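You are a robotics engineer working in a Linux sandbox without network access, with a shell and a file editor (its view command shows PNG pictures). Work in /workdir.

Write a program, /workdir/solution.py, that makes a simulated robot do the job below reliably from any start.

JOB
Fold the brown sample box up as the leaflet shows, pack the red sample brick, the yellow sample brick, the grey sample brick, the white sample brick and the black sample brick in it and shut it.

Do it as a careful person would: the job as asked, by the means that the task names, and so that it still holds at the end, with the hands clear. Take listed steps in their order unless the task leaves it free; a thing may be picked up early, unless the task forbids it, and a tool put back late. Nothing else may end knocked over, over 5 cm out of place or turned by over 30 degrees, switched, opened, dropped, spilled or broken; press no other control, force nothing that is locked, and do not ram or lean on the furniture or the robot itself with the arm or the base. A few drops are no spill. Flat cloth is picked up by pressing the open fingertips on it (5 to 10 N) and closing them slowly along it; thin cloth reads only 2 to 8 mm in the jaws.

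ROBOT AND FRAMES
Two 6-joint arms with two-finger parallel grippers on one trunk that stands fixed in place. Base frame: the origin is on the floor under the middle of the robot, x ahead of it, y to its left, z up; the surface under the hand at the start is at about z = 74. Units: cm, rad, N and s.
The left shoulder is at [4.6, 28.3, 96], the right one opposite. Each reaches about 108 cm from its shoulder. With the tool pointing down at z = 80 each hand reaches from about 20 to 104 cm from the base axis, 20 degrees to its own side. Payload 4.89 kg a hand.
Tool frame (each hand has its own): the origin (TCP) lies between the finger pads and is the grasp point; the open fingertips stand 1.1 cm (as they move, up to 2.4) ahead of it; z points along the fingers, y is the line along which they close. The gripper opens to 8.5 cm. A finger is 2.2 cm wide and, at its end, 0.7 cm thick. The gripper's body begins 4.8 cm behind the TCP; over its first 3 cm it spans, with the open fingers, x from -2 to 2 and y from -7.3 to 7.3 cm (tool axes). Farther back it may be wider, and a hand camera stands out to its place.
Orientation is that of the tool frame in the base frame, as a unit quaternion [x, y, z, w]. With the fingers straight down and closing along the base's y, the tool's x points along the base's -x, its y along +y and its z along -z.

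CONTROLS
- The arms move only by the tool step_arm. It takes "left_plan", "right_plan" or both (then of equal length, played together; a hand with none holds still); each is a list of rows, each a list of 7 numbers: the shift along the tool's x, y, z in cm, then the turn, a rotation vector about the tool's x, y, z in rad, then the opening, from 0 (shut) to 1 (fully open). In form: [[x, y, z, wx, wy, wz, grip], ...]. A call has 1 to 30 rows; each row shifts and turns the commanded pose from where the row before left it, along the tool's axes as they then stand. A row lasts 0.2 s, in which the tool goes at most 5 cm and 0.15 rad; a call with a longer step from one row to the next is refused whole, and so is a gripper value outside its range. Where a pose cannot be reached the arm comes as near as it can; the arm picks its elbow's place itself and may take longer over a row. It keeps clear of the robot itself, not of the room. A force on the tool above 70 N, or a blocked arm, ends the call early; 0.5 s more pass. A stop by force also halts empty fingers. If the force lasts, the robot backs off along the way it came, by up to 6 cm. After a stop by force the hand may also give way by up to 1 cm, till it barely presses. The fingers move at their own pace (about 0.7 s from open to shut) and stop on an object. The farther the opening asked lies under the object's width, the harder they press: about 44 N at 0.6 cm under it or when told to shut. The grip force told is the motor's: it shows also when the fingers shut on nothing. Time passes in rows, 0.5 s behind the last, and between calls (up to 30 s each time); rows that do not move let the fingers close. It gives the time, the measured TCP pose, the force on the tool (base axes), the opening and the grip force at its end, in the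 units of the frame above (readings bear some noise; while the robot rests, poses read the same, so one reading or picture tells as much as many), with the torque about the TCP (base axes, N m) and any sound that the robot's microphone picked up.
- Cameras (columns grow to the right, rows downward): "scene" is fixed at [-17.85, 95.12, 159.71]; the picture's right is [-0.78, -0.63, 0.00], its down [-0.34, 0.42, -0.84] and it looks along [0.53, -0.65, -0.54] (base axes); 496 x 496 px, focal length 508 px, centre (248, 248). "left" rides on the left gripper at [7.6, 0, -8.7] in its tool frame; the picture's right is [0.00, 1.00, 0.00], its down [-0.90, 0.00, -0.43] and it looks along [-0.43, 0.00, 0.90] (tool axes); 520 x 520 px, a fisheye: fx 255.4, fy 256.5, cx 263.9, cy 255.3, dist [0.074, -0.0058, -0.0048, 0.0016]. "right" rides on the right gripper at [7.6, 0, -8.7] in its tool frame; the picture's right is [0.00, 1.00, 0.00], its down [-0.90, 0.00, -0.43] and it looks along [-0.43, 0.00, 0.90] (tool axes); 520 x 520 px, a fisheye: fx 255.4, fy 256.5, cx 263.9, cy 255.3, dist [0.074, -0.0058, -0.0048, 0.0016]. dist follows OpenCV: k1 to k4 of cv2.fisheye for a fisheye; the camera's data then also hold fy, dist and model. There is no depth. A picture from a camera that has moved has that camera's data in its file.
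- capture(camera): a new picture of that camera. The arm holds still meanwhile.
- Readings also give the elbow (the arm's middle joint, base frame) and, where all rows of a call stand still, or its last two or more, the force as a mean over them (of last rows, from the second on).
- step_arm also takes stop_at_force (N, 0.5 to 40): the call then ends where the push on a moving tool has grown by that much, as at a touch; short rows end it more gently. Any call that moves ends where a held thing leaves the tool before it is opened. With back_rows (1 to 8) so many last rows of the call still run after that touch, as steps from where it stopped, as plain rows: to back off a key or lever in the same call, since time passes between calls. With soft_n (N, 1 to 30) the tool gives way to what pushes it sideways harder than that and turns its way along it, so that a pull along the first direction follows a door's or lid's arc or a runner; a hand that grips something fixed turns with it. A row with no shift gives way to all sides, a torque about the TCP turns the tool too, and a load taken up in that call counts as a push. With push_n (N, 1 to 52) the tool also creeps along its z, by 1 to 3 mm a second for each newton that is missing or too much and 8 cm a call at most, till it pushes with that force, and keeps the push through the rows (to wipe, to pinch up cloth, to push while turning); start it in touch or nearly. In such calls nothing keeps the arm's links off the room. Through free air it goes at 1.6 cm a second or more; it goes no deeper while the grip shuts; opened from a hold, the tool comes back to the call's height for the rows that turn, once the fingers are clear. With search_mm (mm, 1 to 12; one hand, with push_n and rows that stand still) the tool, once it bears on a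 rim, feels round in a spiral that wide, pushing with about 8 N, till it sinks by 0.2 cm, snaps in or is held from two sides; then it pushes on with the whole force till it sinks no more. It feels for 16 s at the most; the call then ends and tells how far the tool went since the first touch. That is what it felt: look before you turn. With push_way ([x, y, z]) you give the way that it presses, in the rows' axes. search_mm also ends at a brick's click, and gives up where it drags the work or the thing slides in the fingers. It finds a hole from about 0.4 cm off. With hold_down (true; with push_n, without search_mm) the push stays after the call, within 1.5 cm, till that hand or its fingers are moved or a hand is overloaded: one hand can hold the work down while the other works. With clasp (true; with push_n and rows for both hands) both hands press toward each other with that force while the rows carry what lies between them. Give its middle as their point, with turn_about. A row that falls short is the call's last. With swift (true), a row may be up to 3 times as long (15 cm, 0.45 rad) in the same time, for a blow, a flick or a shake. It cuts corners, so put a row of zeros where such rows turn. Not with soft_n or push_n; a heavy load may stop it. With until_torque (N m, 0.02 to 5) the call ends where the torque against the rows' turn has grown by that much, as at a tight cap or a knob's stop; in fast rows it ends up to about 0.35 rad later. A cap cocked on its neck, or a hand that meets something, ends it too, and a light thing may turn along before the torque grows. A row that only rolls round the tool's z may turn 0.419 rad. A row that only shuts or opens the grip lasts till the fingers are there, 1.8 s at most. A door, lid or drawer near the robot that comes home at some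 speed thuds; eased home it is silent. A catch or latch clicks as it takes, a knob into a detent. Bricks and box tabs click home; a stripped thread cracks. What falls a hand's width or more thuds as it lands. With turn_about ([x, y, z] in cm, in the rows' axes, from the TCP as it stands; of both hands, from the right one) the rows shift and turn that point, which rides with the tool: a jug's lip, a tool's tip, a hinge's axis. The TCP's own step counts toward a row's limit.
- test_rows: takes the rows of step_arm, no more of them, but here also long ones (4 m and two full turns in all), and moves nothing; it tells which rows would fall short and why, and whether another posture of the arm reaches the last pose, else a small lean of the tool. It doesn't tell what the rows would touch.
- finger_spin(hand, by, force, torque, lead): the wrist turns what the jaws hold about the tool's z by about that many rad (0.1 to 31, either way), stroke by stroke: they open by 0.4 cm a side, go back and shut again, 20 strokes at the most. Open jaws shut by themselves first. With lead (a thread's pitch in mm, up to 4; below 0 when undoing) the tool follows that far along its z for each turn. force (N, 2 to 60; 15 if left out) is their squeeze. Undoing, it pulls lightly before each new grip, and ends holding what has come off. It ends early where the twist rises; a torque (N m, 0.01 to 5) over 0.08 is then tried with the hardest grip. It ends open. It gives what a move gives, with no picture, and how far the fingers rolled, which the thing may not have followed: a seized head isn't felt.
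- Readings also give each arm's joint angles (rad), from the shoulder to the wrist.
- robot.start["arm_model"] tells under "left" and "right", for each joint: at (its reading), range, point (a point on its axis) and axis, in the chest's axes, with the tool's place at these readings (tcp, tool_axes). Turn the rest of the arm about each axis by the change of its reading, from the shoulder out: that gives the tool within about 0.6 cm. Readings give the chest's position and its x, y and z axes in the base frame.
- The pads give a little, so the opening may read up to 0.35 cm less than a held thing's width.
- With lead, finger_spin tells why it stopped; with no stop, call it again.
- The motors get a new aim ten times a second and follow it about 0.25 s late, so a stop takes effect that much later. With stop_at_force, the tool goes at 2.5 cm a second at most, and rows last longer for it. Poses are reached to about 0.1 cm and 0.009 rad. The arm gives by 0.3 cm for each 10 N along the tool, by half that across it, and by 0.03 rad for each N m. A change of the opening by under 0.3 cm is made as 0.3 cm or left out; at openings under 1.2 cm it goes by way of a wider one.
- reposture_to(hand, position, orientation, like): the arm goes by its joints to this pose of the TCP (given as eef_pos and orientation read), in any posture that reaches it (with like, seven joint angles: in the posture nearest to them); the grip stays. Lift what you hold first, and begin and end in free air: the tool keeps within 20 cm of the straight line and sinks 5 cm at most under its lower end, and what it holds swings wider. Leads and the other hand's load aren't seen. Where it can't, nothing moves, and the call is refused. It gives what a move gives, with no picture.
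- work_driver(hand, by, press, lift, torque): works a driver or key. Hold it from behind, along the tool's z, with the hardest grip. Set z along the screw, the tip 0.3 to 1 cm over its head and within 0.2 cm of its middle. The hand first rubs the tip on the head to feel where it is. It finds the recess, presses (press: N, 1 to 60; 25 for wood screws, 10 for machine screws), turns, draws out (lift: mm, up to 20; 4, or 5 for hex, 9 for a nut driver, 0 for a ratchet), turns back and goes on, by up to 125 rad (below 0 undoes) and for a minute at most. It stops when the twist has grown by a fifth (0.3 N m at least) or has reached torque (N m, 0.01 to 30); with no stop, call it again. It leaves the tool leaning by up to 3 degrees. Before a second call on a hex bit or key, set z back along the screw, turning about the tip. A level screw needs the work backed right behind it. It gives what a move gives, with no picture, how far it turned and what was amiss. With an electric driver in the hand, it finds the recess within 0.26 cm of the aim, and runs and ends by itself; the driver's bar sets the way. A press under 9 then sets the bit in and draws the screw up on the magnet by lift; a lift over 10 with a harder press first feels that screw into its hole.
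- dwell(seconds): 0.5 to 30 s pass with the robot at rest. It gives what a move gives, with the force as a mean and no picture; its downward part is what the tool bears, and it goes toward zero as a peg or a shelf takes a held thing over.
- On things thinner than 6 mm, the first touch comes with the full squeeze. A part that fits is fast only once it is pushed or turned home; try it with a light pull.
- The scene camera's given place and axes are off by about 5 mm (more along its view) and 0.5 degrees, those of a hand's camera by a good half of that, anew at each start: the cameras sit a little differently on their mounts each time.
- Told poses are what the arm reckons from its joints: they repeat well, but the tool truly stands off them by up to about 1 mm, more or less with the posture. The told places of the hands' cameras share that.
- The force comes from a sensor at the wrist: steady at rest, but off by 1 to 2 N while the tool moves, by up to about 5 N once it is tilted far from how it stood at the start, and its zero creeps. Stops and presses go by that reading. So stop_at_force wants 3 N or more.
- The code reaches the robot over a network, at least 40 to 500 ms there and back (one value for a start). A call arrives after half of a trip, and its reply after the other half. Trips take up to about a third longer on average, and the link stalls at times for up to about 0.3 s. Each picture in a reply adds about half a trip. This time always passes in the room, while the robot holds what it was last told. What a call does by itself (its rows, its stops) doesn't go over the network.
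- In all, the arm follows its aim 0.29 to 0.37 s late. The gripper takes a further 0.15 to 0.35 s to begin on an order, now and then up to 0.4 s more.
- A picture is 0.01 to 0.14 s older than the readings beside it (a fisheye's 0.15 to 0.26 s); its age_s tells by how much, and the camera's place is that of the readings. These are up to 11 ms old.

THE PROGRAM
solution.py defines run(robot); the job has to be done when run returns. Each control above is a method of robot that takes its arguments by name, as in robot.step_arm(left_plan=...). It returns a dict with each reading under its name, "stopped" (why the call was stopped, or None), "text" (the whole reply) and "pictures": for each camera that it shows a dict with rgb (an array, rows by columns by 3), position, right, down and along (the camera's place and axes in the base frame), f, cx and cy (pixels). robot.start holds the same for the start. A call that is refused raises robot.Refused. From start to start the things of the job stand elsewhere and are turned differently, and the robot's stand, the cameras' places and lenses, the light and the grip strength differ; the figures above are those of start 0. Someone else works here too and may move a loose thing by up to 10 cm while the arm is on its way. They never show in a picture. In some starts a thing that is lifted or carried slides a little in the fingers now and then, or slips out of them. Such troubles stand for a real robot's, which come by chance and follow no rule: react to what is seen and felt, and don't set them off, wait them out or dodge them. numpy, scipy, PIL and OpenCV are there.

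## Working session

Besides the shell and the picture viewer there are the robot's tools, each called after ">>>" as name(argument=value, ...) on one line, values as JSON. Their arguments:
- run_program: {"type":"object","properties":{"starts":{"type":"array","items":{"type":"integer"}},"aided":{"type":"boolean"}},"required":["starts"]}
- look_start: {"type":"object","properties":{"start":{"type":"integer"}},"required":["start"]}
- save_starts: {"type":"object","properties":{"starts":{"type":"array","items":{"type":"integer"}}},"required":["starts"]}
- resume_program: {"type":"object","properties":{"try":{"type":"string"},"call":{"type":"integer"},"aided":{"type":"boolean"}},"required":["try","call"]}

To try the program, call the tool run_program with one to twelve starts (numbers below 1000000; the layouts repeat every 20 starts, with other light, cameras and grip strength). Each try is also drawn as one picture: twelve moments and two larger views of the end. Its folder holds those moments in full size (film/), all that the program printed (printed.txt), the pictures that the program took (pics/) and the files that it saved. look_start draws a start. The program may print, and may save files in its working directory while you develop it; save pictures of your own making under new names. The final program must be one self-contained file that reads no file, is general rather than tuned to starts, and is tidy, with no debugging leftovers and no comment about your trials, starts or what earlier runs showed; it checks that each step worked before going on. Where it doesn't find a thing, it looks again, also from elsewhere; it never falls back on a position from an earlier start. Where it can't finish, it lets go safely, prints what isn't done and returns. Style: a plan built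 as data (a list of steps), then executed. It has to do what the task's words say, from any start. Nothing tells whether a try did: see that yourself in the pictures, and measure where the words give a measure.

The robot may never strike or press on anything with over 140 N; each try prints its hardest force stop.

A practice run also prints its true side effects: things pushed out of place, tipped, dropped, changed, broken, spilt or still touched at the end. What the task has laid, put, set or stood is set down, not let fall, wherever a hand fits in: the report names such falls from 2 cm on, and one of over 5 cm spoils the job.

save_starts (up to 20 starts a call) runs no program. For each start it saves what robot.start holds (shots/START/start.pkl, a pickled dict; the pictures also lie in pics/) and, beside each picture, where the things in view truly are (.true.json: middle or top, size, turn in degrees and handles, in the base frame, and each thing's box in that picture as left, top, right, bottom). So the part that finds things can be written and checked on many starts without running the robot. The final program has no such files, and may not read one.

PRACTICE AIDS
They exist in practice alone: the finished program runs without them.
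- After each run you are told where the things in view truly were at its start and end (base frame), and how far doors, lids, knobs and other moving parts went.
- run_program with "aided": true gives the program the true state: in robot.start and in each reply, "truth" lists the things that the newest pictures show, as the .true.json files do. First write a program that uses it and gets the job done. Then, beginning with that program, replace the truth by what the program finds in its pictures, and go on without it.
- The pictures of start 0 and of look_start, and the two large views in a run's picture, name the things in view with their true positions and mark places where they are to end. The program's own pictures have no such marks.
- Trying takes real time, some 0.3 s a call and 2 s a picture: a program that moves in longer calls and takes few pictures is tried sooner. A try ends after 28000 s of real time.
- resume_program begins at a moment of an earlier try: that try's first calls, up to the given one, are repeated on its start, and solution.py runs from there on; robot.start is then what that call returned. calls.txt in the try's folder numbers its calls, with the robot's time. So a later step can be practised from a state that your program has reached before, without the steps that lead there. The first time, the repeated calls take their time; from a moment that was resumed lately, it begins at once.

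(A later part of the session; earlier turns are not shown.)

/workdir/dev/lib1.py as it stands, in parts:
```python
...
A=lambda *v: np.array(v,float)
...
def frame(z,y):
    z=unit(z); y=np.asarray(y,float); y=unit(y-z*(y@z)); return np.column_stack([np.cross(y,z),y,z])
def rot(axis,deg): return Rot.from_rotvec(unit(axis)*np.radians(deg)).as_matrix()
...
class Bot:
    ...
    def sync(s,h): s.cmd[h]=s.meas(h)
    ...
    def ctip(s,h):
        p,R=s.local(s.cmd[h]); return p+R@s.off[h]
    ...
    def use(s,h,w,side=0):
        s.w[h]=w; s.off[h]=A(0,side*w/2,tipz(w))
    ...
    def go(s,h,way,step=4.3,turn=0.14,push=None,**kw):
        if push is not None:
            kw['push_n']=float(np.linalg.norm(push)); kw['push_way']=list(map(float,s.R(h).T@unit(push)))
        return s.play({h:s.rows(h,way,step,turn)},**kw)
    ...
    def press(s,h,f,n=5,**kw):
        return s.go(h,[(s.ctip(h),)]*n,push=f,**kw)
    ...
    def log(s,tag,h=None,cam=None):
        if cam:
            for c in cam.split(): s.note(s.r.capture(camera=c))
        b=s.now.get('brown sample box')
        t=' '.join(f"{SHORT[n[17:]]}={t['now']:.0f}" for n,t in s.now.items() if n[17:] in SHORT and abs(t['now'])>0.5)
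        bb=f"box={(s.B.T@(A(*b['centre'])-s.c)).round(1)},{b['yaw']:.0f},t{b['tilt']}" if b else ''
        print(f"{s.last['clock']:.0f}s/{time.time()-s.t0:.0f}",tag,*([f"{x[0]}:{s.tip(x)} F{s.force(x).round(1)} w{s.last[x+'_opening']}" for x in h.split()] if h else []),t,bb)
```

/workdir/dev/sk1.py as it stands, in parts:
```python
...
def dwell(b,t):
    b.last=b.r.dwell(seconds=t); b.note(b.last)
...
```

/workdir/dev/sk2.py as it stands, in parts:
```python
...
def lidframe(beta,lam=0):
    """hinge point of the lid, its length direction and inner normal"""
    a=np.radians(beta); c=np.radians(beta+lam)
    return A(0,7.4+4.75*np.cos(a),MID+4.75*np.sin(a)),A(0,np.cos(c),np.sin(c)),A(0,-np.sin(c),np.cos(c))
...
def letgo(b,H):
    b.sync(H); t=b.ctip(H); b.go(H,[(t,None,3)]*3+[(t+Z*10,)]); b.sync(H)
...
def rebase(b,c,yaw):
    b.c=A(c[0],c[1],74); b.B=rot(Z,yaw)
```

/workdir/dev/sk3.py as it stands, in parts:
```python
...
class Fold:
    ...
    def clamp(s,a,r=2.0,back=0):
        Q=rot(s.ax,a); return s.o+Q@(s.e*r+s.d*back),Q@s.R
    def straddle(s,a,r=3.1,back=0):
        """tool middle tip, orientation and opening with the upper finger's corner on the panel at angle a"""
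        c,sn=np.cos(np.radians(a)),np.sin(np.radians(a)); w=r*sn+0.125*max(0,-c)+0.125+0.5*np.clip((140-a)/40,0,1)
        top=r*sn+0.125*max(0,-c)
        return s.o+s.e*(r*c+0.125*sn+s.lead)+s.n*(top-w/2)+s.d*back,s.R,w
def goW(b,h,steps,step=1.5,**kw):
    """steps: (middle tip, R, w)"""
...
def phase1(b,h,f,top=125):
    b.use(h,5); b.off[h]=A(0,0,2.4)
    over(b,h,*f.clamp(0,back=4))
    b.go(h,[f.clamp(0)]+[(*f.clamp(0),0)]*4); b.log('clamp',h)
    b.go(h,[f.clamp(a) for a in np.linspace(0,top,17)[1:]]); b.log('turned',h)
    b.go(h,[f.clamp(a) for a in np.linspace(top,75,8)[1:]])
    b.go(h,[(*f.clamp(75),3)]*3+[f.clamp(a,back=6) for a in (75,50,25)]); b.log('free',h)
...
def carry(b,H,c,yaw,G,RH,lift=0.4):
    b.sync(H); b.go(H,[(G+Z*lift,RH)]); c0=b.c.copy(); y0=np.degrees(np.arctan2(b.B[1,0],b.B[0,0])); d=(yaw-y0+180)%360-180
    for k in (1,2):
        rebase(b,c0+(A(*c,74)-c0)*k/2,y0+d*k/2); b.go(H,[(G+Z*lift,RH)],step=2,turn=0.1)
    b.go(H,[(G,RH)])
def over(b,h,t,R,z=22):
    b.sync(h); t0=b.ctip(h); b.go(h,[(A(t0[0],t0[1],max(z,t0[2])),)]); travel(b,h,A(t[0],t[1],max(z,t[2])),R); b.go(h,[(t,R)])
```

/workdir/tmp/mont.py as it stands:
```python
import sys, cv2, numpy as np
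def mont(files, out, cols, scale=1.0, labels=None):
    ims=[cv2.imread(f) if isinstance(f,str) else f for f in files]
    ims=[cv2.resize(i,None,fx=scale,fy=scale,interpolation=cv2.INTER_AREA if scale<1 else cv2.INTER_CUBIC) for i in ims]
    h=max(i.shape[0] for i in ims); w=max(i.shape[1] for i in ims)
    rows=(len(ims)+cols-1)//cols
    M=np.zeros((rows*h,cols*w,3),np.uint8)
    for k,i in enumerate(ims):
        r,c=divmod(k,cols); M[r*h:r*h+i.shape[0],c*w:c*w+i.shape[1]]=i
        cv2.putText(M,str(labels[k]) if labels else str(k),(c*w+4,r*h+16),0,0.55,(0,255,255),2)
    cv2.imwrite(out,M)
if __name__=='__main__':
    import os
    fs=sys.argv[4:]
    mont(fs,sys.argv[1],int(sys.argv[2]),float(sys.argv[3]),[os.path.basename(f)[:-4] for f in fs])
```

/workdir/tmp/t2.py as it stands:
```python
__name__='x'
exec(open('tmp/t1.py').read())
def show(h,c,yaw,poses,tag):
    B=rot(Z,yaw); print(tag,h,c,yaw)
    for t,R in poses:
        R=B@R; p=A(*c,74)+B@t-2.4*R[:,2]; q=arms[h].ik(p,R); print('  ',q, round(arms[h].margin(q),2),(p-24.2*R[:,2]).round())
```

>>> resume_program(try="025_start3", call=210, aided=true)

```text
start 3: the program ran to its end; ended at 627 s after 50 calls; force stops 0; side effects: sample box front is still touched; sample box inner is still touched; picture: runs/026_start3/film.png
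truly, at the start (base frame, cm): brown sample box middle [48.6, -4.0, 74.1], turned -88.0 degrees; red sample brick middle [54.6, -27.9, 74.9], turned 36.0 degrees; brown sample box inside top [48.8, -4.0, 74.3], turned -88.0 degrees; yellow sample brick middle [44.5, -26.2, 74.9], turned 2.0 degrees; grey sample brick middle [63.9, -21.0, 74.9], turned -35.0 degrees; white sample brick middle [55.2, 24.6, 74.9], turned 44.0 degrees; black sample brick middle [46.6, 21.9, 74.9], turned -162.0 degrees; leaflet middle [76.5, 35.3, 87.3], turned -101.0 degrees; brown sample box left lid wing middle [67.6, 7.6, 74.1], turned to 0.0 degrees (shut 90.0, open 0.0); brown sample box left back ear middle [57.9, 8.3, 74.1], turned to 0.0 degrees (shut 90.0, open 0.0); brown sample box right back ear middle [58.7, -15.7, 74.1], turned to 0.0 degrees (shut 90.0, open 0.0); brown sample box right side middle [49.0, -16.0, 74.1], turned to 0.0 degrees (shut 90.0, open 0.0); brown sample box left side middle [48.2, 8.0, 74.1], turned to 0.0 degrees (shut 90.0, open 0.0); brown sample box right lid wing middle [68.3, -14.4, 74.1], turned to 0.0 degrees (shut 90.0, open 0.0); brown sample box lid middle [67.6, -3.4, 74.1], turned to 0.0 degrees (shut 90.0, open 0.0); brown sample box right front ear middle [39.0, -16.4, 74.1], turned to -0.0 degrees (shut 90.0, open 0.0)
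truly, at the end (base frame, cm): brown sample box middle [47.2, -10.9, 74.1], turned -148.0 degrees; red sample brick middle [47.3, -11.1, 75.2], turned -57.0 degrees; brown sample box inside top [47.3, -11.1, 74.3], turned -148.0 degrees; yellow sample brick middle [44.4, -13.0, 75.2], turned -58.0 degrees; grey sample brick middle [41.4, -14.8, 75.2], turned -57.0 degrees; white sample brick middle [50.0, -9.3, 75.2], turned -57.0 degrees; black sample brick middle [53.0, -7.4, 75.2], turned 123.0 degrees; brown sample box inner wall middle [43.6, -5.2, 76.6], turned to 95.8 degrees (shut 90.0, open 0.0); brown sample box front wall middle [43.3, -4.6, 76.5], turned to 89.6 degrees (shut 90.0, open 0.0); brown sample box wall top middle [43.5, -4.9, 78.9], turned to 84.8 degrees (shut 90.0, open 0.0); brown sample box right front ear middle [37.7, -8.4, 76.5], turned to 89.6 degrees (shut 90.0, open 0.0); brown sample box lid flap middle [60.6, -32.8, 83.2], turned to -0.0 degrees (shut 90.0, open 0.0); brown sample box left side middle [55.4, -5.9, 76.5], turned to 90.4 degrees (shut 90.0, open 0.0); brown sample box right side middle [39.0, -16.0, 76.5], turned to 90.3 degrees (shut 90.0, open 0.0); brown sample box right lid wing middle [47.9, -30.8, 81.0], turned to 72.2 degrees (shut 90.0, open 0.0); brown sample box left back ear middle [56.7, -13.1, 76.5], turned to 94.3 degrees (shut 90.0, open 0.0)
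truly, parts that move: brown sample box left lid wing turns from 90 (shut) to 0 (open) degrees: 0 at the start, -0.1 to 135.2 on the way, 80 at the end; brown sample box left back ear turns from 90 (shut) to 0 (open) degrees: 0 at the start, 0 to 94.4 on the way, 94.3 at the end; brown sample box right back ear turns from 90 (shut) to 0 (open) degrees: 0 at the start, 0 to 92.7 on the way, 92.6 at the end; brown sample box right side turns from 90 (shut) to 0 (open) degrees: 0 at the start, 0 to 90.6 on the way, 90.3 at the end; brown sample box left side turns from 90 (shut) to 0 (open) degrees: 0 at the start, 0 to 90.7 on the way, 90.4 at the end; brown sample box right lid wing turns from 90 (shut) to 0 (open) degrees: 0 at the start, 0 to 124 on the way, 72.2 at the end; brown sample box lid turns from 90 (shut) to 0 (open) degrees: 0 at the start, -2.2 to 2.1 on the way, -2.2 at the end; brown sample box right front ear turns from 90 (shut) to 0 (open) degrees: -0 at the start, -0 to 89.7 on the way, 89.6 at the end
[0.1 0.  0.1],179,t0
548s/51 at top r:[-7.72 17.34  9.16] F[-6.3  0.3  1.3] w2.08 Iw=96 Fw=90 Wt=84 Lw=135 RFe=90 Ls=90 Rs=90 box=[0.2 0.  0.1],179,t0
551s/63 free r:[-15.05  18.27  11.59] F[-2.4 -0.5  0.2] w3.52 Iw=96 Fw=90 Wt=84 RFe=90 Lw=80 Ls=90 Rs=90 LBe=94 RBe=93 box=[0.  0.  0.1],-180,t0
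562s/94 moved l:[-0.1  -7.2   1.18] F[-3.4 -3.  18.1] w0.92 Iw=96 Fw=90 Wt=84 RFe=90 Ls=90 Rs=90 Lw=80 LBe=94 RBe=93 box=[ 0.  -0.1  0.1],-150,t0
572s/120 clamp r:[11.27 17.73  8.56] F[ 1.1 -2.3 -0.6] w0.0 Iw=96 Fw=90 Wt=84 Rw=71 RFe=90 Ls=90 Rs=90 box=[ 0.  -0.1  0.1],-150,t0
577s/136 turned r:[ 8.04 16.86  9.82] F[-0.1  1.2  0.9] w0.0 Iw=96 Fw=90 Wt=84 Rw=103 RFe=90 Lid=-2 Ls=90 Rs=90 box=[-0.1 -0.   0.1],-149,t0
583s/154 free r:[14.48 19.88 13.36] F[ 1.3 -2.3 -0.3] w3.0 Iw=96 Fw=90 Wt=85 RFe=90 Rw=71 Ls=90 Rs=90 LBe=94 RBe=93 box=[-0.1  0.1  0.1],-149,t0
587s/166 at 90 r:[10.24 17.04  9.47] F[ 2.4 -3.  -0.6] w3.68 Iw=96 Fw=90 Wt=85 Rw=77 RFe=90 Ls=90 Rs=90 Lid=-2 box=[-0.1  0.1  0.1],-149,t0
589s/172 at 130 r:[ 8.28 17.23  9.39] F[ 5.8 -1.8  0. ] w2.72 Iw=96 Fw=90 Wt=85 Rw=119 RFe=90 Lid=-2 Ls=90 Rs=90 box=[-0.2  0.   0.1],-148,t0
591s/179 at top r:[ 7.46 17.36  9.12] F[ 4.2 -2.5 -0.2] w1.79 Iw=96 Fw=90 Wt=85 Rw=124 RFe=90 Lid=-2 Ls=90 Rs=90 box=[-0.3  0.1  0.1],-148,t0
594s/188 free r:[14.85 18.37 11.5 ] F[ 0.7 -3.  -0.5] w3.48 Iw=96 Fw=90 Wt=85 RFe=90 Rw=72 Ls=90 Rs=90 LBe=94 RBe=93 box=[-0.3  0.1  0.1],-148,t0
604s/211 clamp r:[-0.   23.24 13.07] F[ 0.6 -1.4 -0.2] w0.0 Iw=96 Fw=90 Wt=85 RFe=90 Lid=-2 Ls=90 Rs=90 Rw=72 box=[-0.2  0.   0.1],-148,t0
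608s/223 turned r:[ 0.06 19.85 12.67] F[ 3.5 -8.4 -2.2] w0.0 Iw=96 Fw=90 Wt=85 RFe=90 Lid=-2 Rw=72 Ls=90 Rs=90 box=[-0.2  0.   0.1],-148,t0
614s/241 free r:[ 3.08 24.92 18.25] F[ 0.9 -2.  -0.2] w3.0 Iw=96 Fw=90 Wt=85 RFe=90 Ls=90 Rs=90 LBe=94 RBe=93 box=[-0.2  0.   0.1],-148,t0
618s/251 at 90 r:[ 0.01 21.48 13.19] F[ 0.4 -1.9  0.1] w3.68 Iw=96 Fw=90 Wt=85 RFe=90 Lid=-2 Ls=90 Rs=90 Rw=72 box=[-0.2  0.   0.1],-148,t0
620s/255 at 130 r:[ 0.06 20.02 11.82] F[ 0.4 -1.3  0.1] w2.68 Iw=96 Fw=90 Wt=85 RFe=90 Lid=-2 Rw=72 Ls=90 Rs=90 box=[-0.2  0.   0.1],-148,t0
623s/263 at top r:[ 0.04 19.58 10.66] F[ 0.3 -1.2  0.2] w1.2 Iw=96 Fw=90 Wt=85 RFe=90 Lid=-2 Rw=72 Ls=90 Rs=90 box=[-0.2  0.   0.1],-148,t0
626s/272 free r:[ 1.53 25.21 16.7 ] F[ 0.5 -1.9 -0.7] w3.48 Iw=96 Fw=90 Wt=85 RFe=90 Ls=90 Rs=90 Rw=72 LBe=94 box=[-0.2  0.   0.1],-148,t0
626s/273 end Iw=96 Fw=90 Wt=85 RFe=90 Ls=90 Rs=90 Rw=72 LBe=94 box=[-0.2  0.   0.1],-148,t0
```

```bash
cd /workdir; head -5 runs/026_start3/printed.txt | cut -c1-200; ls runs/026_start3/pics/*.png; python3 tmp/mont.py tmp/a.png 4 0.75 runs/026_start3/pics/*.png
```

```text
544s/34 at 90 r:[-10.3   17.01   9.48] F[-3.8 -1.   0.2] w3.68 Iw=96 Fw=90 Wt=84 Lw=87 RFe=90 Ls=90 Rs=90 box=[ 0.1 -0.1  0.1],180,t0
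546s/42 at 130 r:[-8.32 17.12  9.42] F[-5.6 -0.9  0. ] w2.68 Iw=96 Fw=90 Wt=84 Lw=120 RFe=90 Ls=90 Rs=90 box=[0.1 0.  0.1],179,t0
548s/51 at top r:[-7.72 17.34  9.16] F[-6.3  0.3  1.3] w2.08 Iw=96 Fw=90 Wt=84 Lw=135 RFe=90 Ls=90 Rs=90 box=[0.2 0.  0.1],179,t0
551s/63 free r:[-15.05  18.27  11.59] F[-2.4 -0.5  0.2] w3.52 Iw=96 Fw=90 Wt=84 RFe=90 Lw=80 Ls=90 Rs=90 LBe=94 RBe=93 box=[0.  0.  0.1],-180,t0
562s/94 moved l:[-0.1  -7.2   1.18] F[-3.4 -3.  18.1] w0.92 Iw=96 Fw=90 Wt=84 RFe=90 Ls=90 Rs=90 Lw=80 LBe=94 RBe=93 box=[ 0.  -0.1  0.1],-150,t0
runs/026_start3/pics/264_right.png
runs/026_start3/pics/272_right.png
runs/026_start3/pics/275_right.png
runs/026_start3/pics/277_right.png
runs/026_start3/pics/284_right.png
runs/026_start3/pics/295_right.png
runs/026_start3/pics/298_right.png
runs/026_start3/pics/300_right.png
runs/026_start3/pics/311_right.png
runs/026_start3/pics/314_right.png
runs/026_start3/pics/316_right.png
runs/026_start3/pics/317_scene.png
```

View /workdir/tmp/a.png

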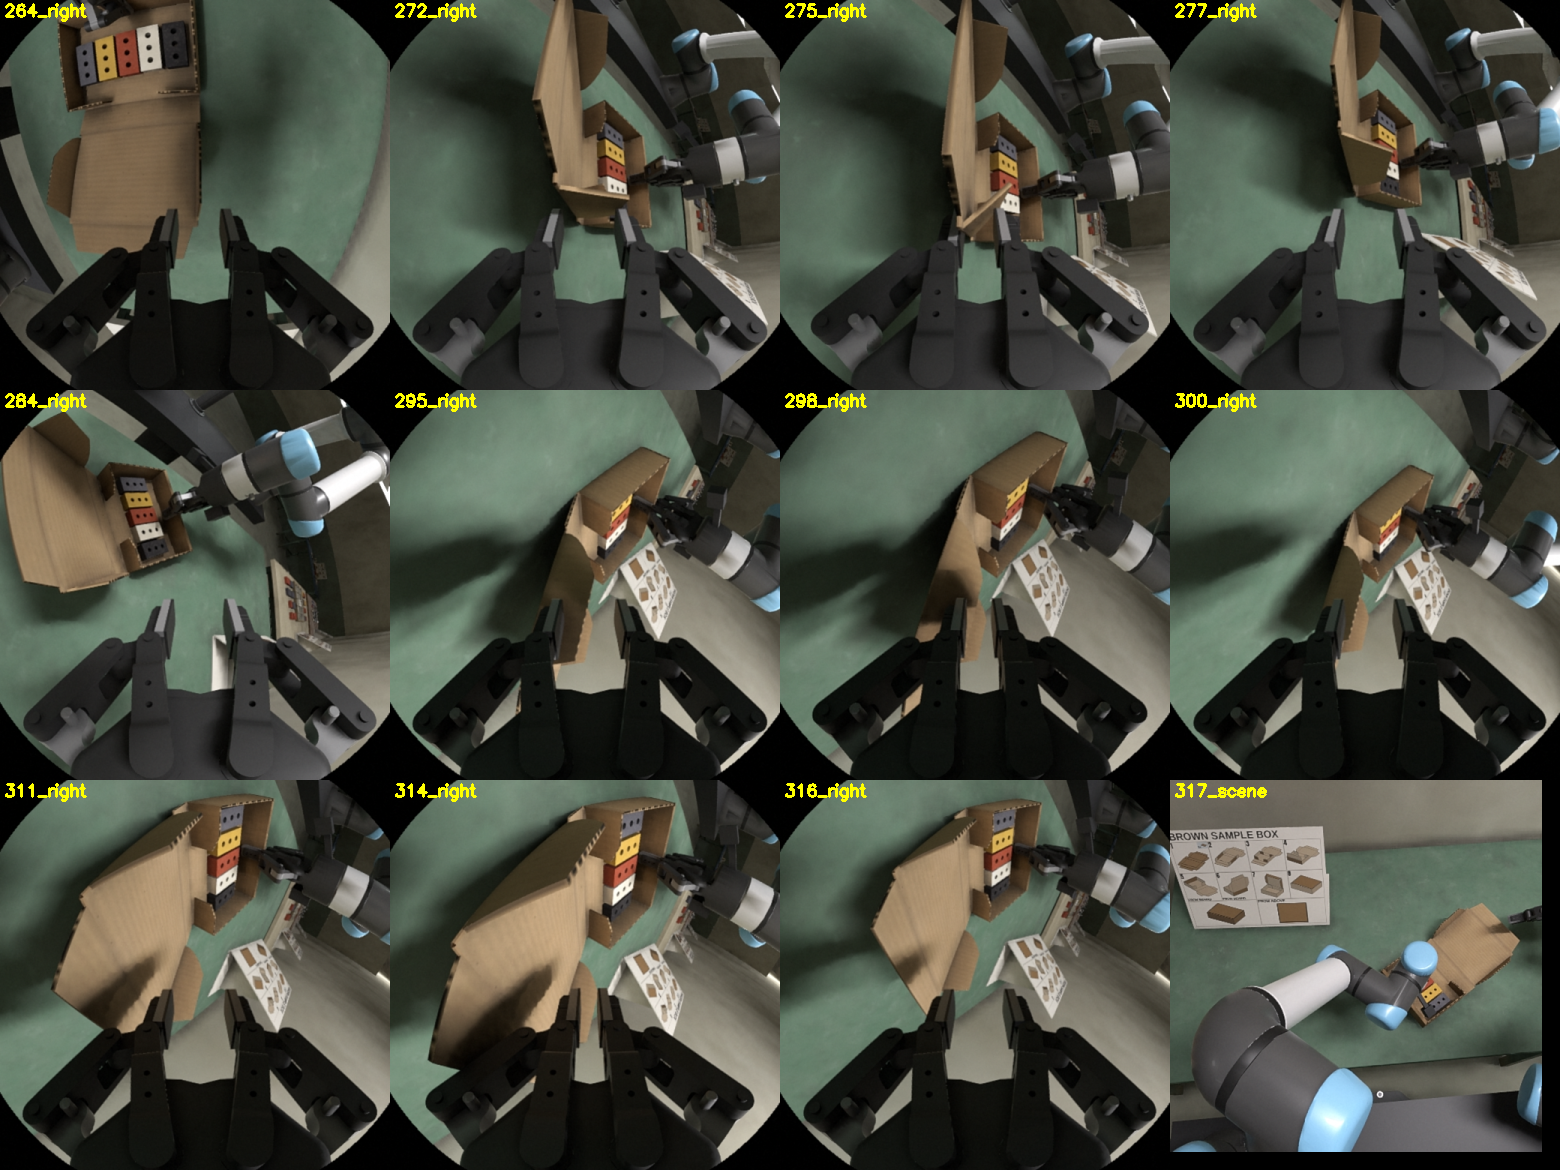

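```bash
cd /workdir; grep -n "56[0-9]\.\|55[5-9]\." runs/026_start3/calls.txt; cat >> dev/sk3.py <<'E'
def phase2(b,h,f,wend,far=False):
    p,R,w=f.straddle(90); b.use(h,w)
    if far: over(b,h,p+f.e*2.5+f.d*2,R)
    else: b.go(h,[(p+f.e*2.5+f.d*2,R)])
    at=lambda x,w:(f.o+f.e*(x+f.lead)+f.n*(w/2-0.3),R,w)
    goW(b,h,[(p+f.e*x,R,w) for x in (2.5,1.5,0.7,0)]+[at(-1,3.5),at(-2,3.1),at(-2.8,2.8),at(-3.5,2.6),at(-4.1,2.6)]); b.log('in',h)
    goW(b,h,[at(-4.1,wend)]*5); b.log('at top',h,cam=h)
    goW(b,h,[at(-4.1,3.5)]*3+[at(3.5,3.5)]); b.go(h,[(b.ctip(h)+f.d*3,)]); b.log('free',h,cam=h)
def block(b,H,flip=1):
    R=rot(U,40)@frame(-Z,U*flip); p=A(0,-8.45,1.6)
    b.use(H,7); over(b,H,p-V*2,R,z=10); b.go(H,[(p,R)])
def lidpt(beta,alpha,s):
    a=np.radians(alpha); o=lidframe(beta)[0]; l=A(0,-np.cos(a),np.sin(a)); n=A(0,np.sin(a),np.cos(a))
    return o+l*s+n*0.125,n
E
cat > dev/e21.py <<'E'
def run(robot):
    b=Bot(robot); rebase(b,(47,-11),-150)
    h='right'; H='left'; b.use(H,0); b.off[H]=A(0,0,2.4)
    phase2(b,h,Fold(39,1,55,1),2.1,True)
    f=Fold(39,0,60,1); phase1(b,h,f,115); phase2(b,h,f,1.3)
    b.log('end',cam='scene')
E
cat dev/lib1.py dev/sk1.py dev/sk2.py dev/kin.py dev/sk3.py dev/e21.py > solution.py
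cat > tmp/t3.py <<'E'
exec(open('tmp/t2.py').read()); exec(open('dev/sk3.py').read())
for part,tau in ((1,55),):
    f=Fold(39,part,tau,1); p,R,w=f.straddle(90); t=f.clamp(0,back=4)[0]; p2=p+f.e*2.5+f.d*2
    show('right',(47,-11),-150,[(p2,R),(A(p2[0],p2[1],22),R),f.straddle(160)[:2]],str(part))
for fl in (1,-1):
  show('left',(47,-11),-150,[(A(0,-8.45,1.6),rot(U,40)@frame(-Z,U*fl))],'block')
  show('right',(47,-11),-150,[(lidpt(be,al,7)[0],rot(U,-ln)@frame(-Z,U*fl)) for be,al,ln in ((40,140,65),(90,90,50),(90,45,25),(90,0,0))],'push')
E
python3 tmp/t3.py
```

```text
224:224 555.1 s step_arm
225:225 557.0 s step_arm
226:226 559.0 s step_arm
227:227 560.1 s step_arm
228:228 562.0 s step_arm
229:229 562.3 s capture
230:230 564.2 s step_arm
231:231 567.7 s step_arm
232:232 569.3 s step_arm
1 right (47, -11) -150
   [-0.98  0.12  2.7   1.99  0.56 -1.49] 0.17 [ 31. -55.  94.]
   [-0.98 -0.34  2.54  1.38  0.56 -1.49] 0.32 [ 31. -55. 106.]
   [-0.71  0.38  2.66  2.65  0.4  -1.01] 0.2 [ 37. -51.  93.]
block left (47, -11) -150
   [0.5  0.68 2.34 3.64 1.23 2.71] 0.35 [34. 11. 96.]
push right (47, -11) -150
   [-0.29  0.68  1.67  1.36  0.9  -2.76] 0.29 [ 67. -46.  93.]
   [-0.12  0.4   1.91  1.69  0.91 -2.43] 0.62 [ 61. -35. 103.]
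   [ 0.12  0.28  2.06  2.15  1.17 -2.02] 0.81 [ 54. -23. 108.]
   [ 0.38  0.35  2.1   2.45  1.57 -1.72] 0.76 [ 47. -11. 106.]
block left (47, -11) -150
   [ 0.5   0.68  2.34  3.64  1.23 -0.43] 0.52 [34. 11. 96.]
push right (47, -11) -150
   [-0.29  0.68  1.67  1.36  0.9   0.38] 0.75 [ 67. -46.  93.]
   [-0.12  0.4   1.91  1.69  0.91  0.71] 0.76 [ 61. -35. 103.]
   [0.12 0.28 2.06 2.15 1.17 1.13] 0.81 [ 54. -23. 108.]
   [0.38 0.35 2.1  2.45 1.57 1.42] 0.76 [ 47. -11. 106.]
```

```bash
cd /workdir; cat >> dev/sk3.py <<'E'
def pushpose(be,al,s,ln,off=0):
    p,n=lidpt(be,al,s); R=rot(U,-ln)@frame(-Z,-U)
    return p+n*(1.1*abs(n@R[:,0])+off),R
def shut(b,h,H):
    b.use(h,7); p,R=pushpose(30,150,10,65,1.5)
    over(b,h,p+V*7+Z*2,R); b.go(h,[(p,R)]); b.log('behind',h,cam=h)
    b.go(h,[pushpose(be,180-be,10-(be-30)/20,65-(be-30)/4) for be in (40,50,60,70,80,90)]); b.log('upright',h+' '+H,cam='left')
    for als in ((80,70,60),(50,40),(33,27),(22,17),(12,8),(4,0)):
        b.go(h,[pushpose(90,al,11-al*4/90,al*50/90) for al in als],step=1.2,stop_at_force=20); b.log('a%d'%als[-1],h,cam='left')
        if b.last['stopped']: break
    dwell(b,2); b.sync(h); b.go(h,[(b.ctip(h)+Z*k,) for k in (0.5,1,2,4,8,14)]); dwell(b,2); b.log('free',h,cam='left right scene')
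E
cat > dev/e21.py <<'E'
def run(robot):
    b=Bot(robot); rebase(b,(47,-11),-150)
    h='right'; H='left'; b.use(H,0); b.off[H]=A(0,0,2.4)
    phase2(b,h,Fold(39,1,55,1),2.1,True)
    f=Fold(39,0,60,1); phase1(b,h,f,115); phase2(b,h,f,1.3)
    letgo(b,H); block(b,H,-1); b.log('block',H,cam='left')
    shut(b,h,H)
E
cat dev/lib1.py dev/sk1.py dev/sk2.py dev/kin.py dev/sk3.py dev/e21.py > solution.py
```

```text
(no output)
```

>>> resume_program(try="026_start3", call=229, aided=true)

```text
start 3: the program ran to its end; ended at 653 s after 48 calls; force stops 0; side effects: none; picture: runs/027_start3/film.png
truly, at the start (base frame, cm): brown sample box middle [48.6, -4.0, 74.1], turned -88.0 degrees; red sample brick middle [54.6, -27.9, 74.9], turned 36.0 degrees; brown sample box inside top [48.8, -4.0, 74.3], turned -88.0 degrees; yellow sample brick middle [44.5, -26.2, 74.9], turned 2.0 degrees; grey sample brick middle [63.9, -21.0, 74.9], turned -35.0 degrees; white sample brick middle [55.2, 24.6, 74.9], turned 44.0 degrees; black sample brick middle [46.6, 21.9, 74.9], turned -162.0 degrees; leaflet middle [76.5, 35.3, 87.3], turned -101.0 degrees; brown sample box left lid wing middle [67.6, 7.6, 74.1], turned to 0.0 degrees (shut 90.0, open 0.0); brown sample box left back ear middle [57.9, 8.3, 74.1], turned to 0.0 degrees (shut 90.0, open 0.0); brown sample box right back ear middle [58.7, -15.7, 74.1], turned to 0.0 degrees (shut 90.0, open 0.0); brown sample box right side middle [49.0, -16.0, 74.1], turned to 0.0 degrees (shut 90.0, open 0.0); brown sample box left side middle [48.2, 8.0, 74.1], turned to 0.0 degrees (shut 90.0, open 0.0); brown sample box right lid wing middle [68.3, -14.4, 74.1], turned to 0.0 degrees (shut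 90.0, open 0.0); brown sample box lid middle [67.6, -3.4, 74.1], turned to 0.0 degrees (shut 90.0, open 0.0); brown sample box right front ear middle [39.0, -16.4, 74.1], turned to -0.0 degrees (shut 90.0, open 0.0)
truly, at the end (base frame, cm): brown sample box middle [46.5, -11.0, 74.1], turned -150.0 degrees; red sample brick middle [46.3, -11.5, 75.2], turned -62.0 degrees; brown sample box inside top [46.6, -11.1, 74.3], turned -150.0 degrees; yellow sample brick middle [43.3, -13.2, 75.2], turned -62.0 degrees; grey sample brick middle [40.3, -14.9, 75.2], turned -62.0 degrees; white sample brick middle [49.2, -9.9, 75.2], turned -61.0 degrees; black sample brick middle [52.3, -8.1, 75.2], turned 120.0 degrees; brown sample box front wall middle [42.7, -4.5, 76.5], turned to 89.4 degrees (shut 90.0, open 0.0); brown sample box inner wall middle [43.1, -5.2, 76.6], turned to 93.9 degrees (shut 90.0, open 0.0); brown sample box wall top middle [42.9, -4.8, 78.9], turned to 85.1 degrees (shut 90.0, open 0.0); brown sample box left side middle [54.9, -6.1, 76.5], turned to 88.9 degrees (shut 90.0, open 0.0); brown sample box right side middle [38.2, -15.8, 76.5], turned to 90.2 degrees (shut 90.0, open 0.0); brown sample box left back ear middle [56.0, -13.3, 76.5], turned to 94.8 degrees (shut 90.0, open 0.0); brown sample box right back ear middle [43.9, -20.5, 76.5], turned to 93.0 degrees (shut 90.0, open 0.0); brown sample box back wall middle [51.1, -18.8, 75.8], turned to 43.1 degrees (shut 90.0, open 0.0); brown sample box lid flap middle [55.8, -26.9, 91.1], turned to -10.8 degrees (shut 90.0, open 0.0)
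truly, parts that move: brown sample box left lid wing turns from 90 (shut) to 0 (open) degrees: 0 at the start, 0 to 135.2 on the way, 75 at the end; brown sample box left back ear turns from 90 (shut) to 0 (open) degrees: 0 at the start, 0 to 94.8 on the way, 94.8 at the end; brown sample box right back ear turns from 90 (shut) to 0 (open) degrees: 0 at the start, 0 to 93 on the way, 93 at the end; brown sample box right side turns from 90 (shut) to 0 (open) degrees: 0 at the start, 0 to 90.5 on the way, 90.2 at the end; brown sample box left side turns from 90 (shut) to 0 (open) degrees: 0 at the start, 0 to 90.5 on the way, 88.9 at the end; brown sample box right lid wing turns from 90 (shut) to 0 (open) degrees: 0 at the start, 0 to 149.7 on the way, 65.2 at the end; brown sample box lid turns from 90 (shut) to 0 (open) degrees: 0 at the start, -4.1 to 42 on the way, 41.5 at the end; brown sample box right front ear turns from 90 (shut) to 0 (open) degrees: -0 at the start, -0 to -0 on the way, -0 at the end
573s/23 in r:[ 5.79 17.13  9.43] F[ 3.8 -3.9 -1. ] w2.76 Iw=96 Fw=90 Wt=85 Rw=141 Lid=-1 Ls=90 Rs=90 RBe=93 box=[-0.2  0.   0.1],-148,t0
575s/29 at top r:[ 5.78 17.28  9.23] F[ 3.8 -4.8 -1. ] w2.24 Iw=96 Fw=90 Wt=85 Rw=150 Lid=-1 Ls=90 Rs=90 RBe=93 box=[-0.2  0.   0.1],-148,t0
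579s/39 free r:[15.52 17.64 10.64] F[ -5.2 -16.   -8.2] w4.36 Iw=95 Fw=90 Wt=85 Rw=66 Ls=90 Rs=90 LBe=94 RBe=92 Bw=28 box=[0.7 0.  0.1],-153,t0
588s/56 clamp r:[-0.01 23.3  13.08] F[ 0.2 -1.5 -0.1] w0.0 Iw=95 Fw=90 Wt=85 Lid=-1 Ls=90 Rs=90 Lw=80 Rw=66 box=[0.6 0.  0.1],-152,t0
592s/66 turned r:[ 0.08 19.91 12.63] F[ 3.6 -7.9 -2.9] w0.0 Iw=95 Fw=90 Wt=85 Lid=-1 Lw=80 Rw=66 Ls=90 Rs=90 box=[0.6 0.  0.1],-152,t0
599s/80 free r:[ 2.97 24.94 18.17] F[ 1.3 -1.4 -0.1] w3.0 Iw=95 Fw=90 Wt=86 Ls=90 Rs=90 LBe=94 RBe=92 Bw=28 box=[0.5 0.1 0.1],-151,t0
604s/89 in r:[-0.07 18.41 10.21] F[ 0.5 -1.9 -0.3] w2.6 Iw=95 Fw=90 Wt=86 Lid=-1 Lw=80 Rw=66 Ls=90 Rs=90 box=[0.5 0.1 0.1],-151,t0
606s/93 at top r:[-0.06 18.78  9.75] F[ 0.7 -1.7  0.4] w1.27 Iw=95 Fw=90 Wt=86 Lid=-2 Lw=80 Rw=66 Ls=90 Rs=90 box=[0.5 0.1 0.1],-151,t0
610s/103 free r:[ 1.5  26.09 17.03] F[ 0.3 -1.9 -0.9] w3.48 Iw=95 Fw=90 Wt=86 Ls=90 Rs=90 LBe=94 RBe=92 Lid=-2 box=[0.5 0.1 0.1],-151,t0
621s/112 block l:[-0.   -8.45  1.63] F[-2.  -2.7  1.7] w7.05 Fw=89 Iw=94 Wt=85 Ls=90 Rs=90 Lid=-2 Rw=66 LBe=94 box=[0.5 0.1 0.1],-151,t0
632s/125 behind r:[-0.04 21.55  5.14] F[-1.5 -0.  -0.3] w6.99 Fw=89 Iw=94 Wt=85 Fl=-12 Lid=-4 LFe=90 Lw=80 Rw=66 Ls=90 box=[ 0.5 -0.1  0.1],-150,t0
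635s/132 upright r:[ 0.01  8.29 11.85] F[-1.4  1.7  0. ] w6.99 l:[ 0.01 -8.45  1.65] F[-2.2 -2.8  1.9] w7.05 Fw=89 Lid=3 Iw=94 Wt=85 LFe=90 Fl=-12 Lw=80 Bw=88 Rw=66 box=[ 0.5 -0.1  0.1],-150,t0
638s/141 a60 r:[-0.06  3.83 12.44] F[-1.1  2.9  1. ] w6.99 Fw=89 Iw=94 Lid=28 Wt=85 LFe=90 Fl=-12 Lw=80 Rw=67 Bw=91 box=[ 0.5 -0.1  0.1],-150,t0
641s/150 a40 r:[-0.06  1.11 11.72] F[ 1.2 12.7 14.1] w7.36 Fw=90 Iw=94 Wt=85 Lid=42 Fl=-12 LFe=90 Lw=75 Rw=66 Bw=91 box=[ 0.4 -0.2  0.3],-150,t1
643s/157 a27 r:[-0.24  0.77 11.9 ] F[0.6 7.4 6.7] w7.24 Fw=90 Iw=94 Wt=85 Lid=42 Fl=-12 LFe=90 Lw=75 Rw=65 Bw=91 box=[ 0.4 -0.5  0.4],-150,t2
651s/175 free r:[-0.19  0.63 25.62] F[-0.7  0.4 -0.2] w6.99 Fw=89 Iw=94 Wt=85 Ls=89 Rs=90 LBe=95 RBe=93 Bw=43 Fl=-11 box=[ 0.4 -0.2  0.1],-150,t0
```

```bash
cd /workdir; python3 - <<'E'
s=open('dev/sk3.py').read()
s=s.replace("goW(b,h,[at(-4.1,3.5)]*3+[at(3.5,3.5)])","goW(b,h,[(at(-4.1,4.6)[0],R,6.2)]*4+[(at(3.5,4.6)[0],R,6.2)])")
open('dev/sk3.py','w').write(s)
E
cat > dev/e21.py <<'E'
def run(robot):
    b=Bot(robot); rebase(b,(55,0),180)
    h='right'; H='left'; b.use(H,0); b.off[H]=A(0,0,2.4); RH=frame(-Z,-V); G=A(0,-7.07,1.2)
    b.go(h,[(b.ctip(h)+Z*8,)])
    b.press(H,(0,0,-20),5,hold_down=True)
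    phase2(b,h,Fold(39,-1,45,1),2.15,True)
    b.go(h,[(b.ctip(h)+Z*10+U*3,)])
    carry(b,H,(47,-11),-150,G,RH); b.press(H,(0,0,-20),5,hold_down=True); b.log('moved',H,cam=h)
    phase2(b,h,Fold(39,1,55,1),2.15,True)
    f=Fold(39,0,60,1); phase1(b,h,f,115); phase2(b,h,f,1.3)
    letgo(b,H); block(b,H,-1); b.log('block',H,cam='left')
    shut(b,h,H)
E
cat dev/lib1.py dev/sk1.py dev/sk2.py dev/kin.py dev/sk3.py dev/e21.py > solution.py
```

```text
(no output)
```

>>> resume_program(try="025_start3", call=210, aided=true)

```text
start 3: the program ran to its end; ended at 653 s after 66 calls; force stops 0; side effects: none; picture: runs/028_start3/film.png
truly, at the start (base frame, cm): brown sample box middle [48.6, -4.0, 74.1], turned -88.0 degrees; red sample brick middle [54.6, -27.9, 74.9], turned 36.0 degrees; brown sample box inside top [48.8, -4.0, 74.3], turned -88.0 degrees; yellow sample brick middle [44.5, -26.2, 74.9], turned 2.0 degrees; grey sample brick middle [63.9, -21.0, 74.9], turned -35.0 degrees; white sample brick middle [55.2, 24.6, 74.9], turned 44.0 degrees; black sample brick middle [46.6, 21.9, 74.9], turned -162.0 degrees; leaflet middle [76.5, 35.3, 87.3], turned -101.0 degrees; brown sample box left lid wing middle [67.6, 7.6, 74.1], turned to 0.0 degrees (shut 90.0, open 0.0); brown sample box left back ear middle [57.9, 8.3, 74.1], turned to 0.0 degrees (shut 90.0, open 0.0); brown sample box right back ear middle [58.7, -15.7, 74.1], turned to 0.0 degrees (shut 90.0, open 0.0); brown sample box right side middle [49.0, -16.0, 74.1], turned to 0.0 degrees (shut 90.0, open 0.0); brown sample box left side middle [48.2, 8.0, 74.1], turned to 0.0 degrees (shut 90.0, open 0.0); brown sample box right lid wing middle [68.3, -14.4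, 74.1], turned to 0.0 degrees (shut 90.0, open 0.0); brown sample box lid middle [67.6, -3.4, 74.1], turned to 0.0 degrees (shut 90.0, open 0.0); brown sample box right front ear middle [39.0, -16.4, 74.1], turned to -0.0 degrees (shut 90.0, open 0.0)
truly, at the end (base frame, cm): brown sample box middle [47.0, -10.6, 74.1], turned -150.0 degrees; red sample brick middle [47.1, -10.9, 75.2], turned -59.0 degrees; brown sample box inside top [47.1, -10.8, 74.3], turned -150.0 degrees; yellow sample brick middle [44.1, -12.6, 75.2], turned -60.0 degrees; grey sample brick middle [41.0, -14.3, 75.2], turned -59.0 degrees; white sample brick middle [49.8, -9.1, 75.2], turned -59.0 degrees; black sample brick middle [53.0, -7.3, 75.2], turned 121.0 degrees; brown sample box front wall middle [43.3, -4.2, 76.5], turned to 89.5 degrees (shut 90.0, open 0.0); brown sample box inner wall middle [43.7, -4.8, 76.6], turned to 96.9 degrees (shut 90.0, open 0.0); brown sample box wall top middle [43.5, -4.5, 78.9], turned to 82.1 degrees (shut 90.0, open 0.0); brown sample box right side middle [38.6, -15.5, 76.5], turned to 88.7 degrees (shut 90.0, open 0.0); brown sample box left side middle [55.4, -5.8, 76.5], turned to 90.0 degrees (shut 90.0, open 0.0); brown sample box right back ear middle [44.4, -20.2, 76.6], turned to 93.0 degrees (shut 90.0, open 0.0); brown sample box left back ear middle [56.5, -13.1, 76.5], turned to 94.8 degrees (shut 90.0, open 0.0); brown sample box lid flap middle [55.5, -25.2, 91.9], turned to 10.9 degrees (shut 90.0, open 0.0); brown sample box back wall middle [51.6, -18.5, 75.8], turned to 44.2 degrees (shut 90.0, open 0.0)
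truly, parts that move: brown sample box left lid wing turns from 90 (shut) to 0 (open) degrees: 0 at the start, 0 to 148.8 on the way, 87.2 at the end; brown sample box left back ear turns from 90 (shut) to 0 (open) degrees: 0 at the start, 0 to 94.8 on the way, 94.8 at the end; brown sample box right back ear turns from 90 (shut) to 0 (open) degrees: 0 at the start, 0 to 93 on the way, 93 at the end; brown sample box right side turns from 90 (shut) to 0 (open) degrees: 0 at the start, 0 to 90.5 on the way, 88.7 at the end; brown sample box left side turns from 90 (shut) to 0 (open) degrees: 0 at the start, 0 to 90.5 on the way, 90 at the end; brown sample box right lid wing turns from 90 (shut) to 0 (open) degrees: 0 at the start, 0 to 96 on the way, 51.1 at the end; brown sample box lid turns from 90 (shut) to 0 (open) degrees: 0 at the start, -2.8 to 46.5 on the way, 46.5 at the end; brown sample box right front ear turns from 90 (shut) to 0 (open) degrees: -0 at the start, -0 to 90.1 on the way, 89.9 at the end
179,t0
561s/72 moved l:[-0.21 -6.94  1.18] F[-3.8 -2.1 15.4] w0.92 Iw=96 Fw=90 Wt=84 Ls=90 Rs=90 Lw=86 LBe=94 RBe=93 Bw=38 box=[-0.2  0.1  0.1],-150,t0
572s/99 in r:[ 5.89 17.32  9.45] F[ 8.  -1.7  0.6] w2.68 Iw=96 Fw=90 Wt=85 Rw=96 Ls=90 Rs=90 Lid=1 RBe=93 box=[-1.3  0.   0.1],-142,t0
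574s/104 at top r:[ 5.88 17.44  9.25] F[ 5.7 -2.8  0.3] w2.16 Iw=96 Fw=90 Wt=85 Rw=96 Ls=90 Rs=90 Lid=1 RBe=93 box=[-1.3  0.   0.1],-142,t0
578s/118 free r:[15.78 17.92 11.24] F[ 1.7 -4.7 -1.3] w6.2 Iw=96 Fw=90 Wt=85 Ls=90 Rs=90 Rw=71 LBe=94 RBe=93 Bw=33 box=[-1.3  0.   0.1],-141,t0
587s/142 clamp r:[ 0.   23.33 13.02] F[ 0.4 -1.6 -0.4] w0.0 Iw=96 Fw=90 Wt=85 Fl=10 Lid=-3 Rs=90 Ls=90 Rw=71 Lw=86 box=[-0.3  0.1  0.1],-149,t0
591s/156 turned r:[ 0.07 19.92 12.55] F[ 4.1 -7.9 -2.5] w0.0 Iw=96 Fw=90 Wt=85 Lid=-3 Fl=10 Rw=71 Rs=90 Ls=90 Lw=86 box=[-0.3  0.1  0.1],-149,t0
598s/175 free r:[ 3.04 24.96 18.15] F[ 1.  -1.9  0. ] w3.0 Iw=96 Fw=90 Wt=85 Fl=10 Rs=90 Ls=90 LBe=94 RBe=92 Rw=71 box=[-0.3  0.1  0.1],-149,t0
604s/193 in r:[ 0.06 18.36 10.22] F[ 0.5 -1.7  0.2] w2.48 Iw=96 Fw=90 Wt=85 Fl=10 Lid=-3 Rw=71 Rs=90 Ls=90 Lw=85 box=[-0.3  0.1  0.1],-149,t0
606s/200 at top r:[ 0.13 18.75  9.69] F[ 0.  -1.7  0.1] w1.27 Iw=96 Fw=90 Wt=85 Fl=10 Lid=-3 Rw=71 Rs=90 Ls=90 Lw=85 box=[-0.3  0.1  0.1],-149,t0
611s/216 free r:[ 1.58 25.64 17.47] F[-0.1 -2.5 -0.6] w6.24 Iw=96 Fw=90 Wt=85 Fl=10 Rs=90 Ls=90 LBe=94 RBe=92 Rw=71 box=[-0.3  0.1  0.1],-149,t0
622s/232 block l:[-0.03 -8.37  1.53] F[-2.6 -3.   1.7] w7.05 Fw=89 Iw=95 Wt=84 Fl=10 Rs=90 Ls=90 Rw=71 Lid=-3 LBe=94 box=[-0.3  0.1  0.1],-149,t0
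632s/244 behind r:[-0.05 21.55  5.19] F[-1.9  0.2  0.1] w7.05 Fw=89 Iw=95 Wt=84 Fl=10 Lid=-3 RFe=90 Rw=71 Lw=85 Rs=90 box=[-0.3  0.1  0.1],-149,t0
635s/251 upright r:[-0.06  8.2  11.87] F[-1.   1.4  0.4] w7.05 l:[-0.03 -8.38  1.56] F[-2.3 -3.   1.2] w7.05 Fw=89 Lid=6 Iw=95 Wt=84 RFe=90 Fl=10 Rw=71 Lw=85 Bw=87 box=[-0.3  0.1  0.1],-149,t0
638s/261 a60 r:[-0.08  3.8  12.54] F[-1.5  2.8  0.4] w7.05 Fw=89 Iw=95 Lid=28 Wt=84 Fl=10 RFe=90 Lw=85 Rw=71 Bw=91 box=[-0.1 -0.   0.1],-150,t0
641s/270 a40 r:[-0.18  1.06 11.65] F[ 1.1 11.4 11.9] w7.32 Fw=89 Iw=95 Wt=84 Lid=43 Fl=10 RFe=90 Lw=86 Rw=64 Bw=91 box=[-0.2 -0.1  0.3],-150,t1
643s/277 a27 r:[-0.26  0.48 11.67] F[-0.4  5.7  4.3] w7.12 Fw=90 Iw=97 Wt=82 Lid=45 Fl=10 RFe=90 Lw=86 Rw=55 Bw=92 box=[-0.2 -0.3  0.4],-150,t2
652s/298 free r:[-0.17  0.28 25.44] F[-0.5  0.5  0.3] w7.05 Fw=90 Iw=97 Wt=82 Rs=89 Ls=90 RBe=93 LBe=95 Fl=11 Bw=44 box=[-0.2 -0.3  0.1],-150,t0
```

```bash
cd /workdir; grep -n " 56[0-9]\." runs/028_start3/calls.txt; python3 - <<'E'
s=open('dev/sk3.py').read()
s=s.replace("b.use(h,5); b.off[h]=A(0,0,2.4)\n    over","b.use(h,7.5); b.off[h]=A(0,0,2.4)\n    over")
s+='''
def phase2(b,h,f,wend,far=False):
    R=f.R
    at=lambda x,top,w:(f.o+f.e*(x+f.lead)+f.n*(top-w/2),R,w)
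    p=at(2.8,2.9,5)[0]; b.use(h,5)
    if far: over(b,h,p+f.d*2,R)
    else: b.go(h,[(p+f.d*2,R)])
    goW(b,h,[at(x,2.9,5) for x in (2.8,1.7,0.7,0,-0.7,-1.4)]); b.log('in',h)
    goW(b,h,[at(-1.8,2.9,3.4)]*2+[at(-2.3,2.6,3),at(-2.8,2.2,2.6),at(-3.3,wend-0.2,wend),at(-3.8,wend-0.2,wend)]+[at(-4.1,wend-0.2,wend)]*3); b.log('at top',h,cam=h)
    goW(b,h,[at(-4.1,4,6.2)]*2+[at(-4.1,5,6.2)]*2+[at(3.5,5,6.2)]); b.go(h,[(b.ctip(h)+f.d*3,)]); b.log('free',h,cam=h)
'''
open('dev/sk3.py','w').write(s)
E
cat > dev/e21.py <<'E'
def run(robot):
    b=Bot(robot); rebase(b,(47,-11),-150)
    h='right'; H='left'; b.use(H,0); b.off[H]=A(0,0,2.4); RH=frame(-Z,-V); G=A(0,-7.07,1.2)
    phase2(b,h,Fold(38,1,55,1),2.1,True)
    f=Fold(38,0,60,1); phase1(b,h,f,115); phase2(b,h,f,1.3)
    letgo(b,H); block(b,H,-1); b.log('block',H,cam='left')
    shut(b,h,H)
E
cat dev/lib1.py dev/sk1.py dev/sk2.py dev/kin.py dev/sk3.py dev/e21.py > solution.py
```

```text
227:227 560.9 s step_arm
228:228 561.2 s capture
229:229 563.1 s step_arm
230:230 567.2 s step_arm
231:231 568.8 s step_arm
```

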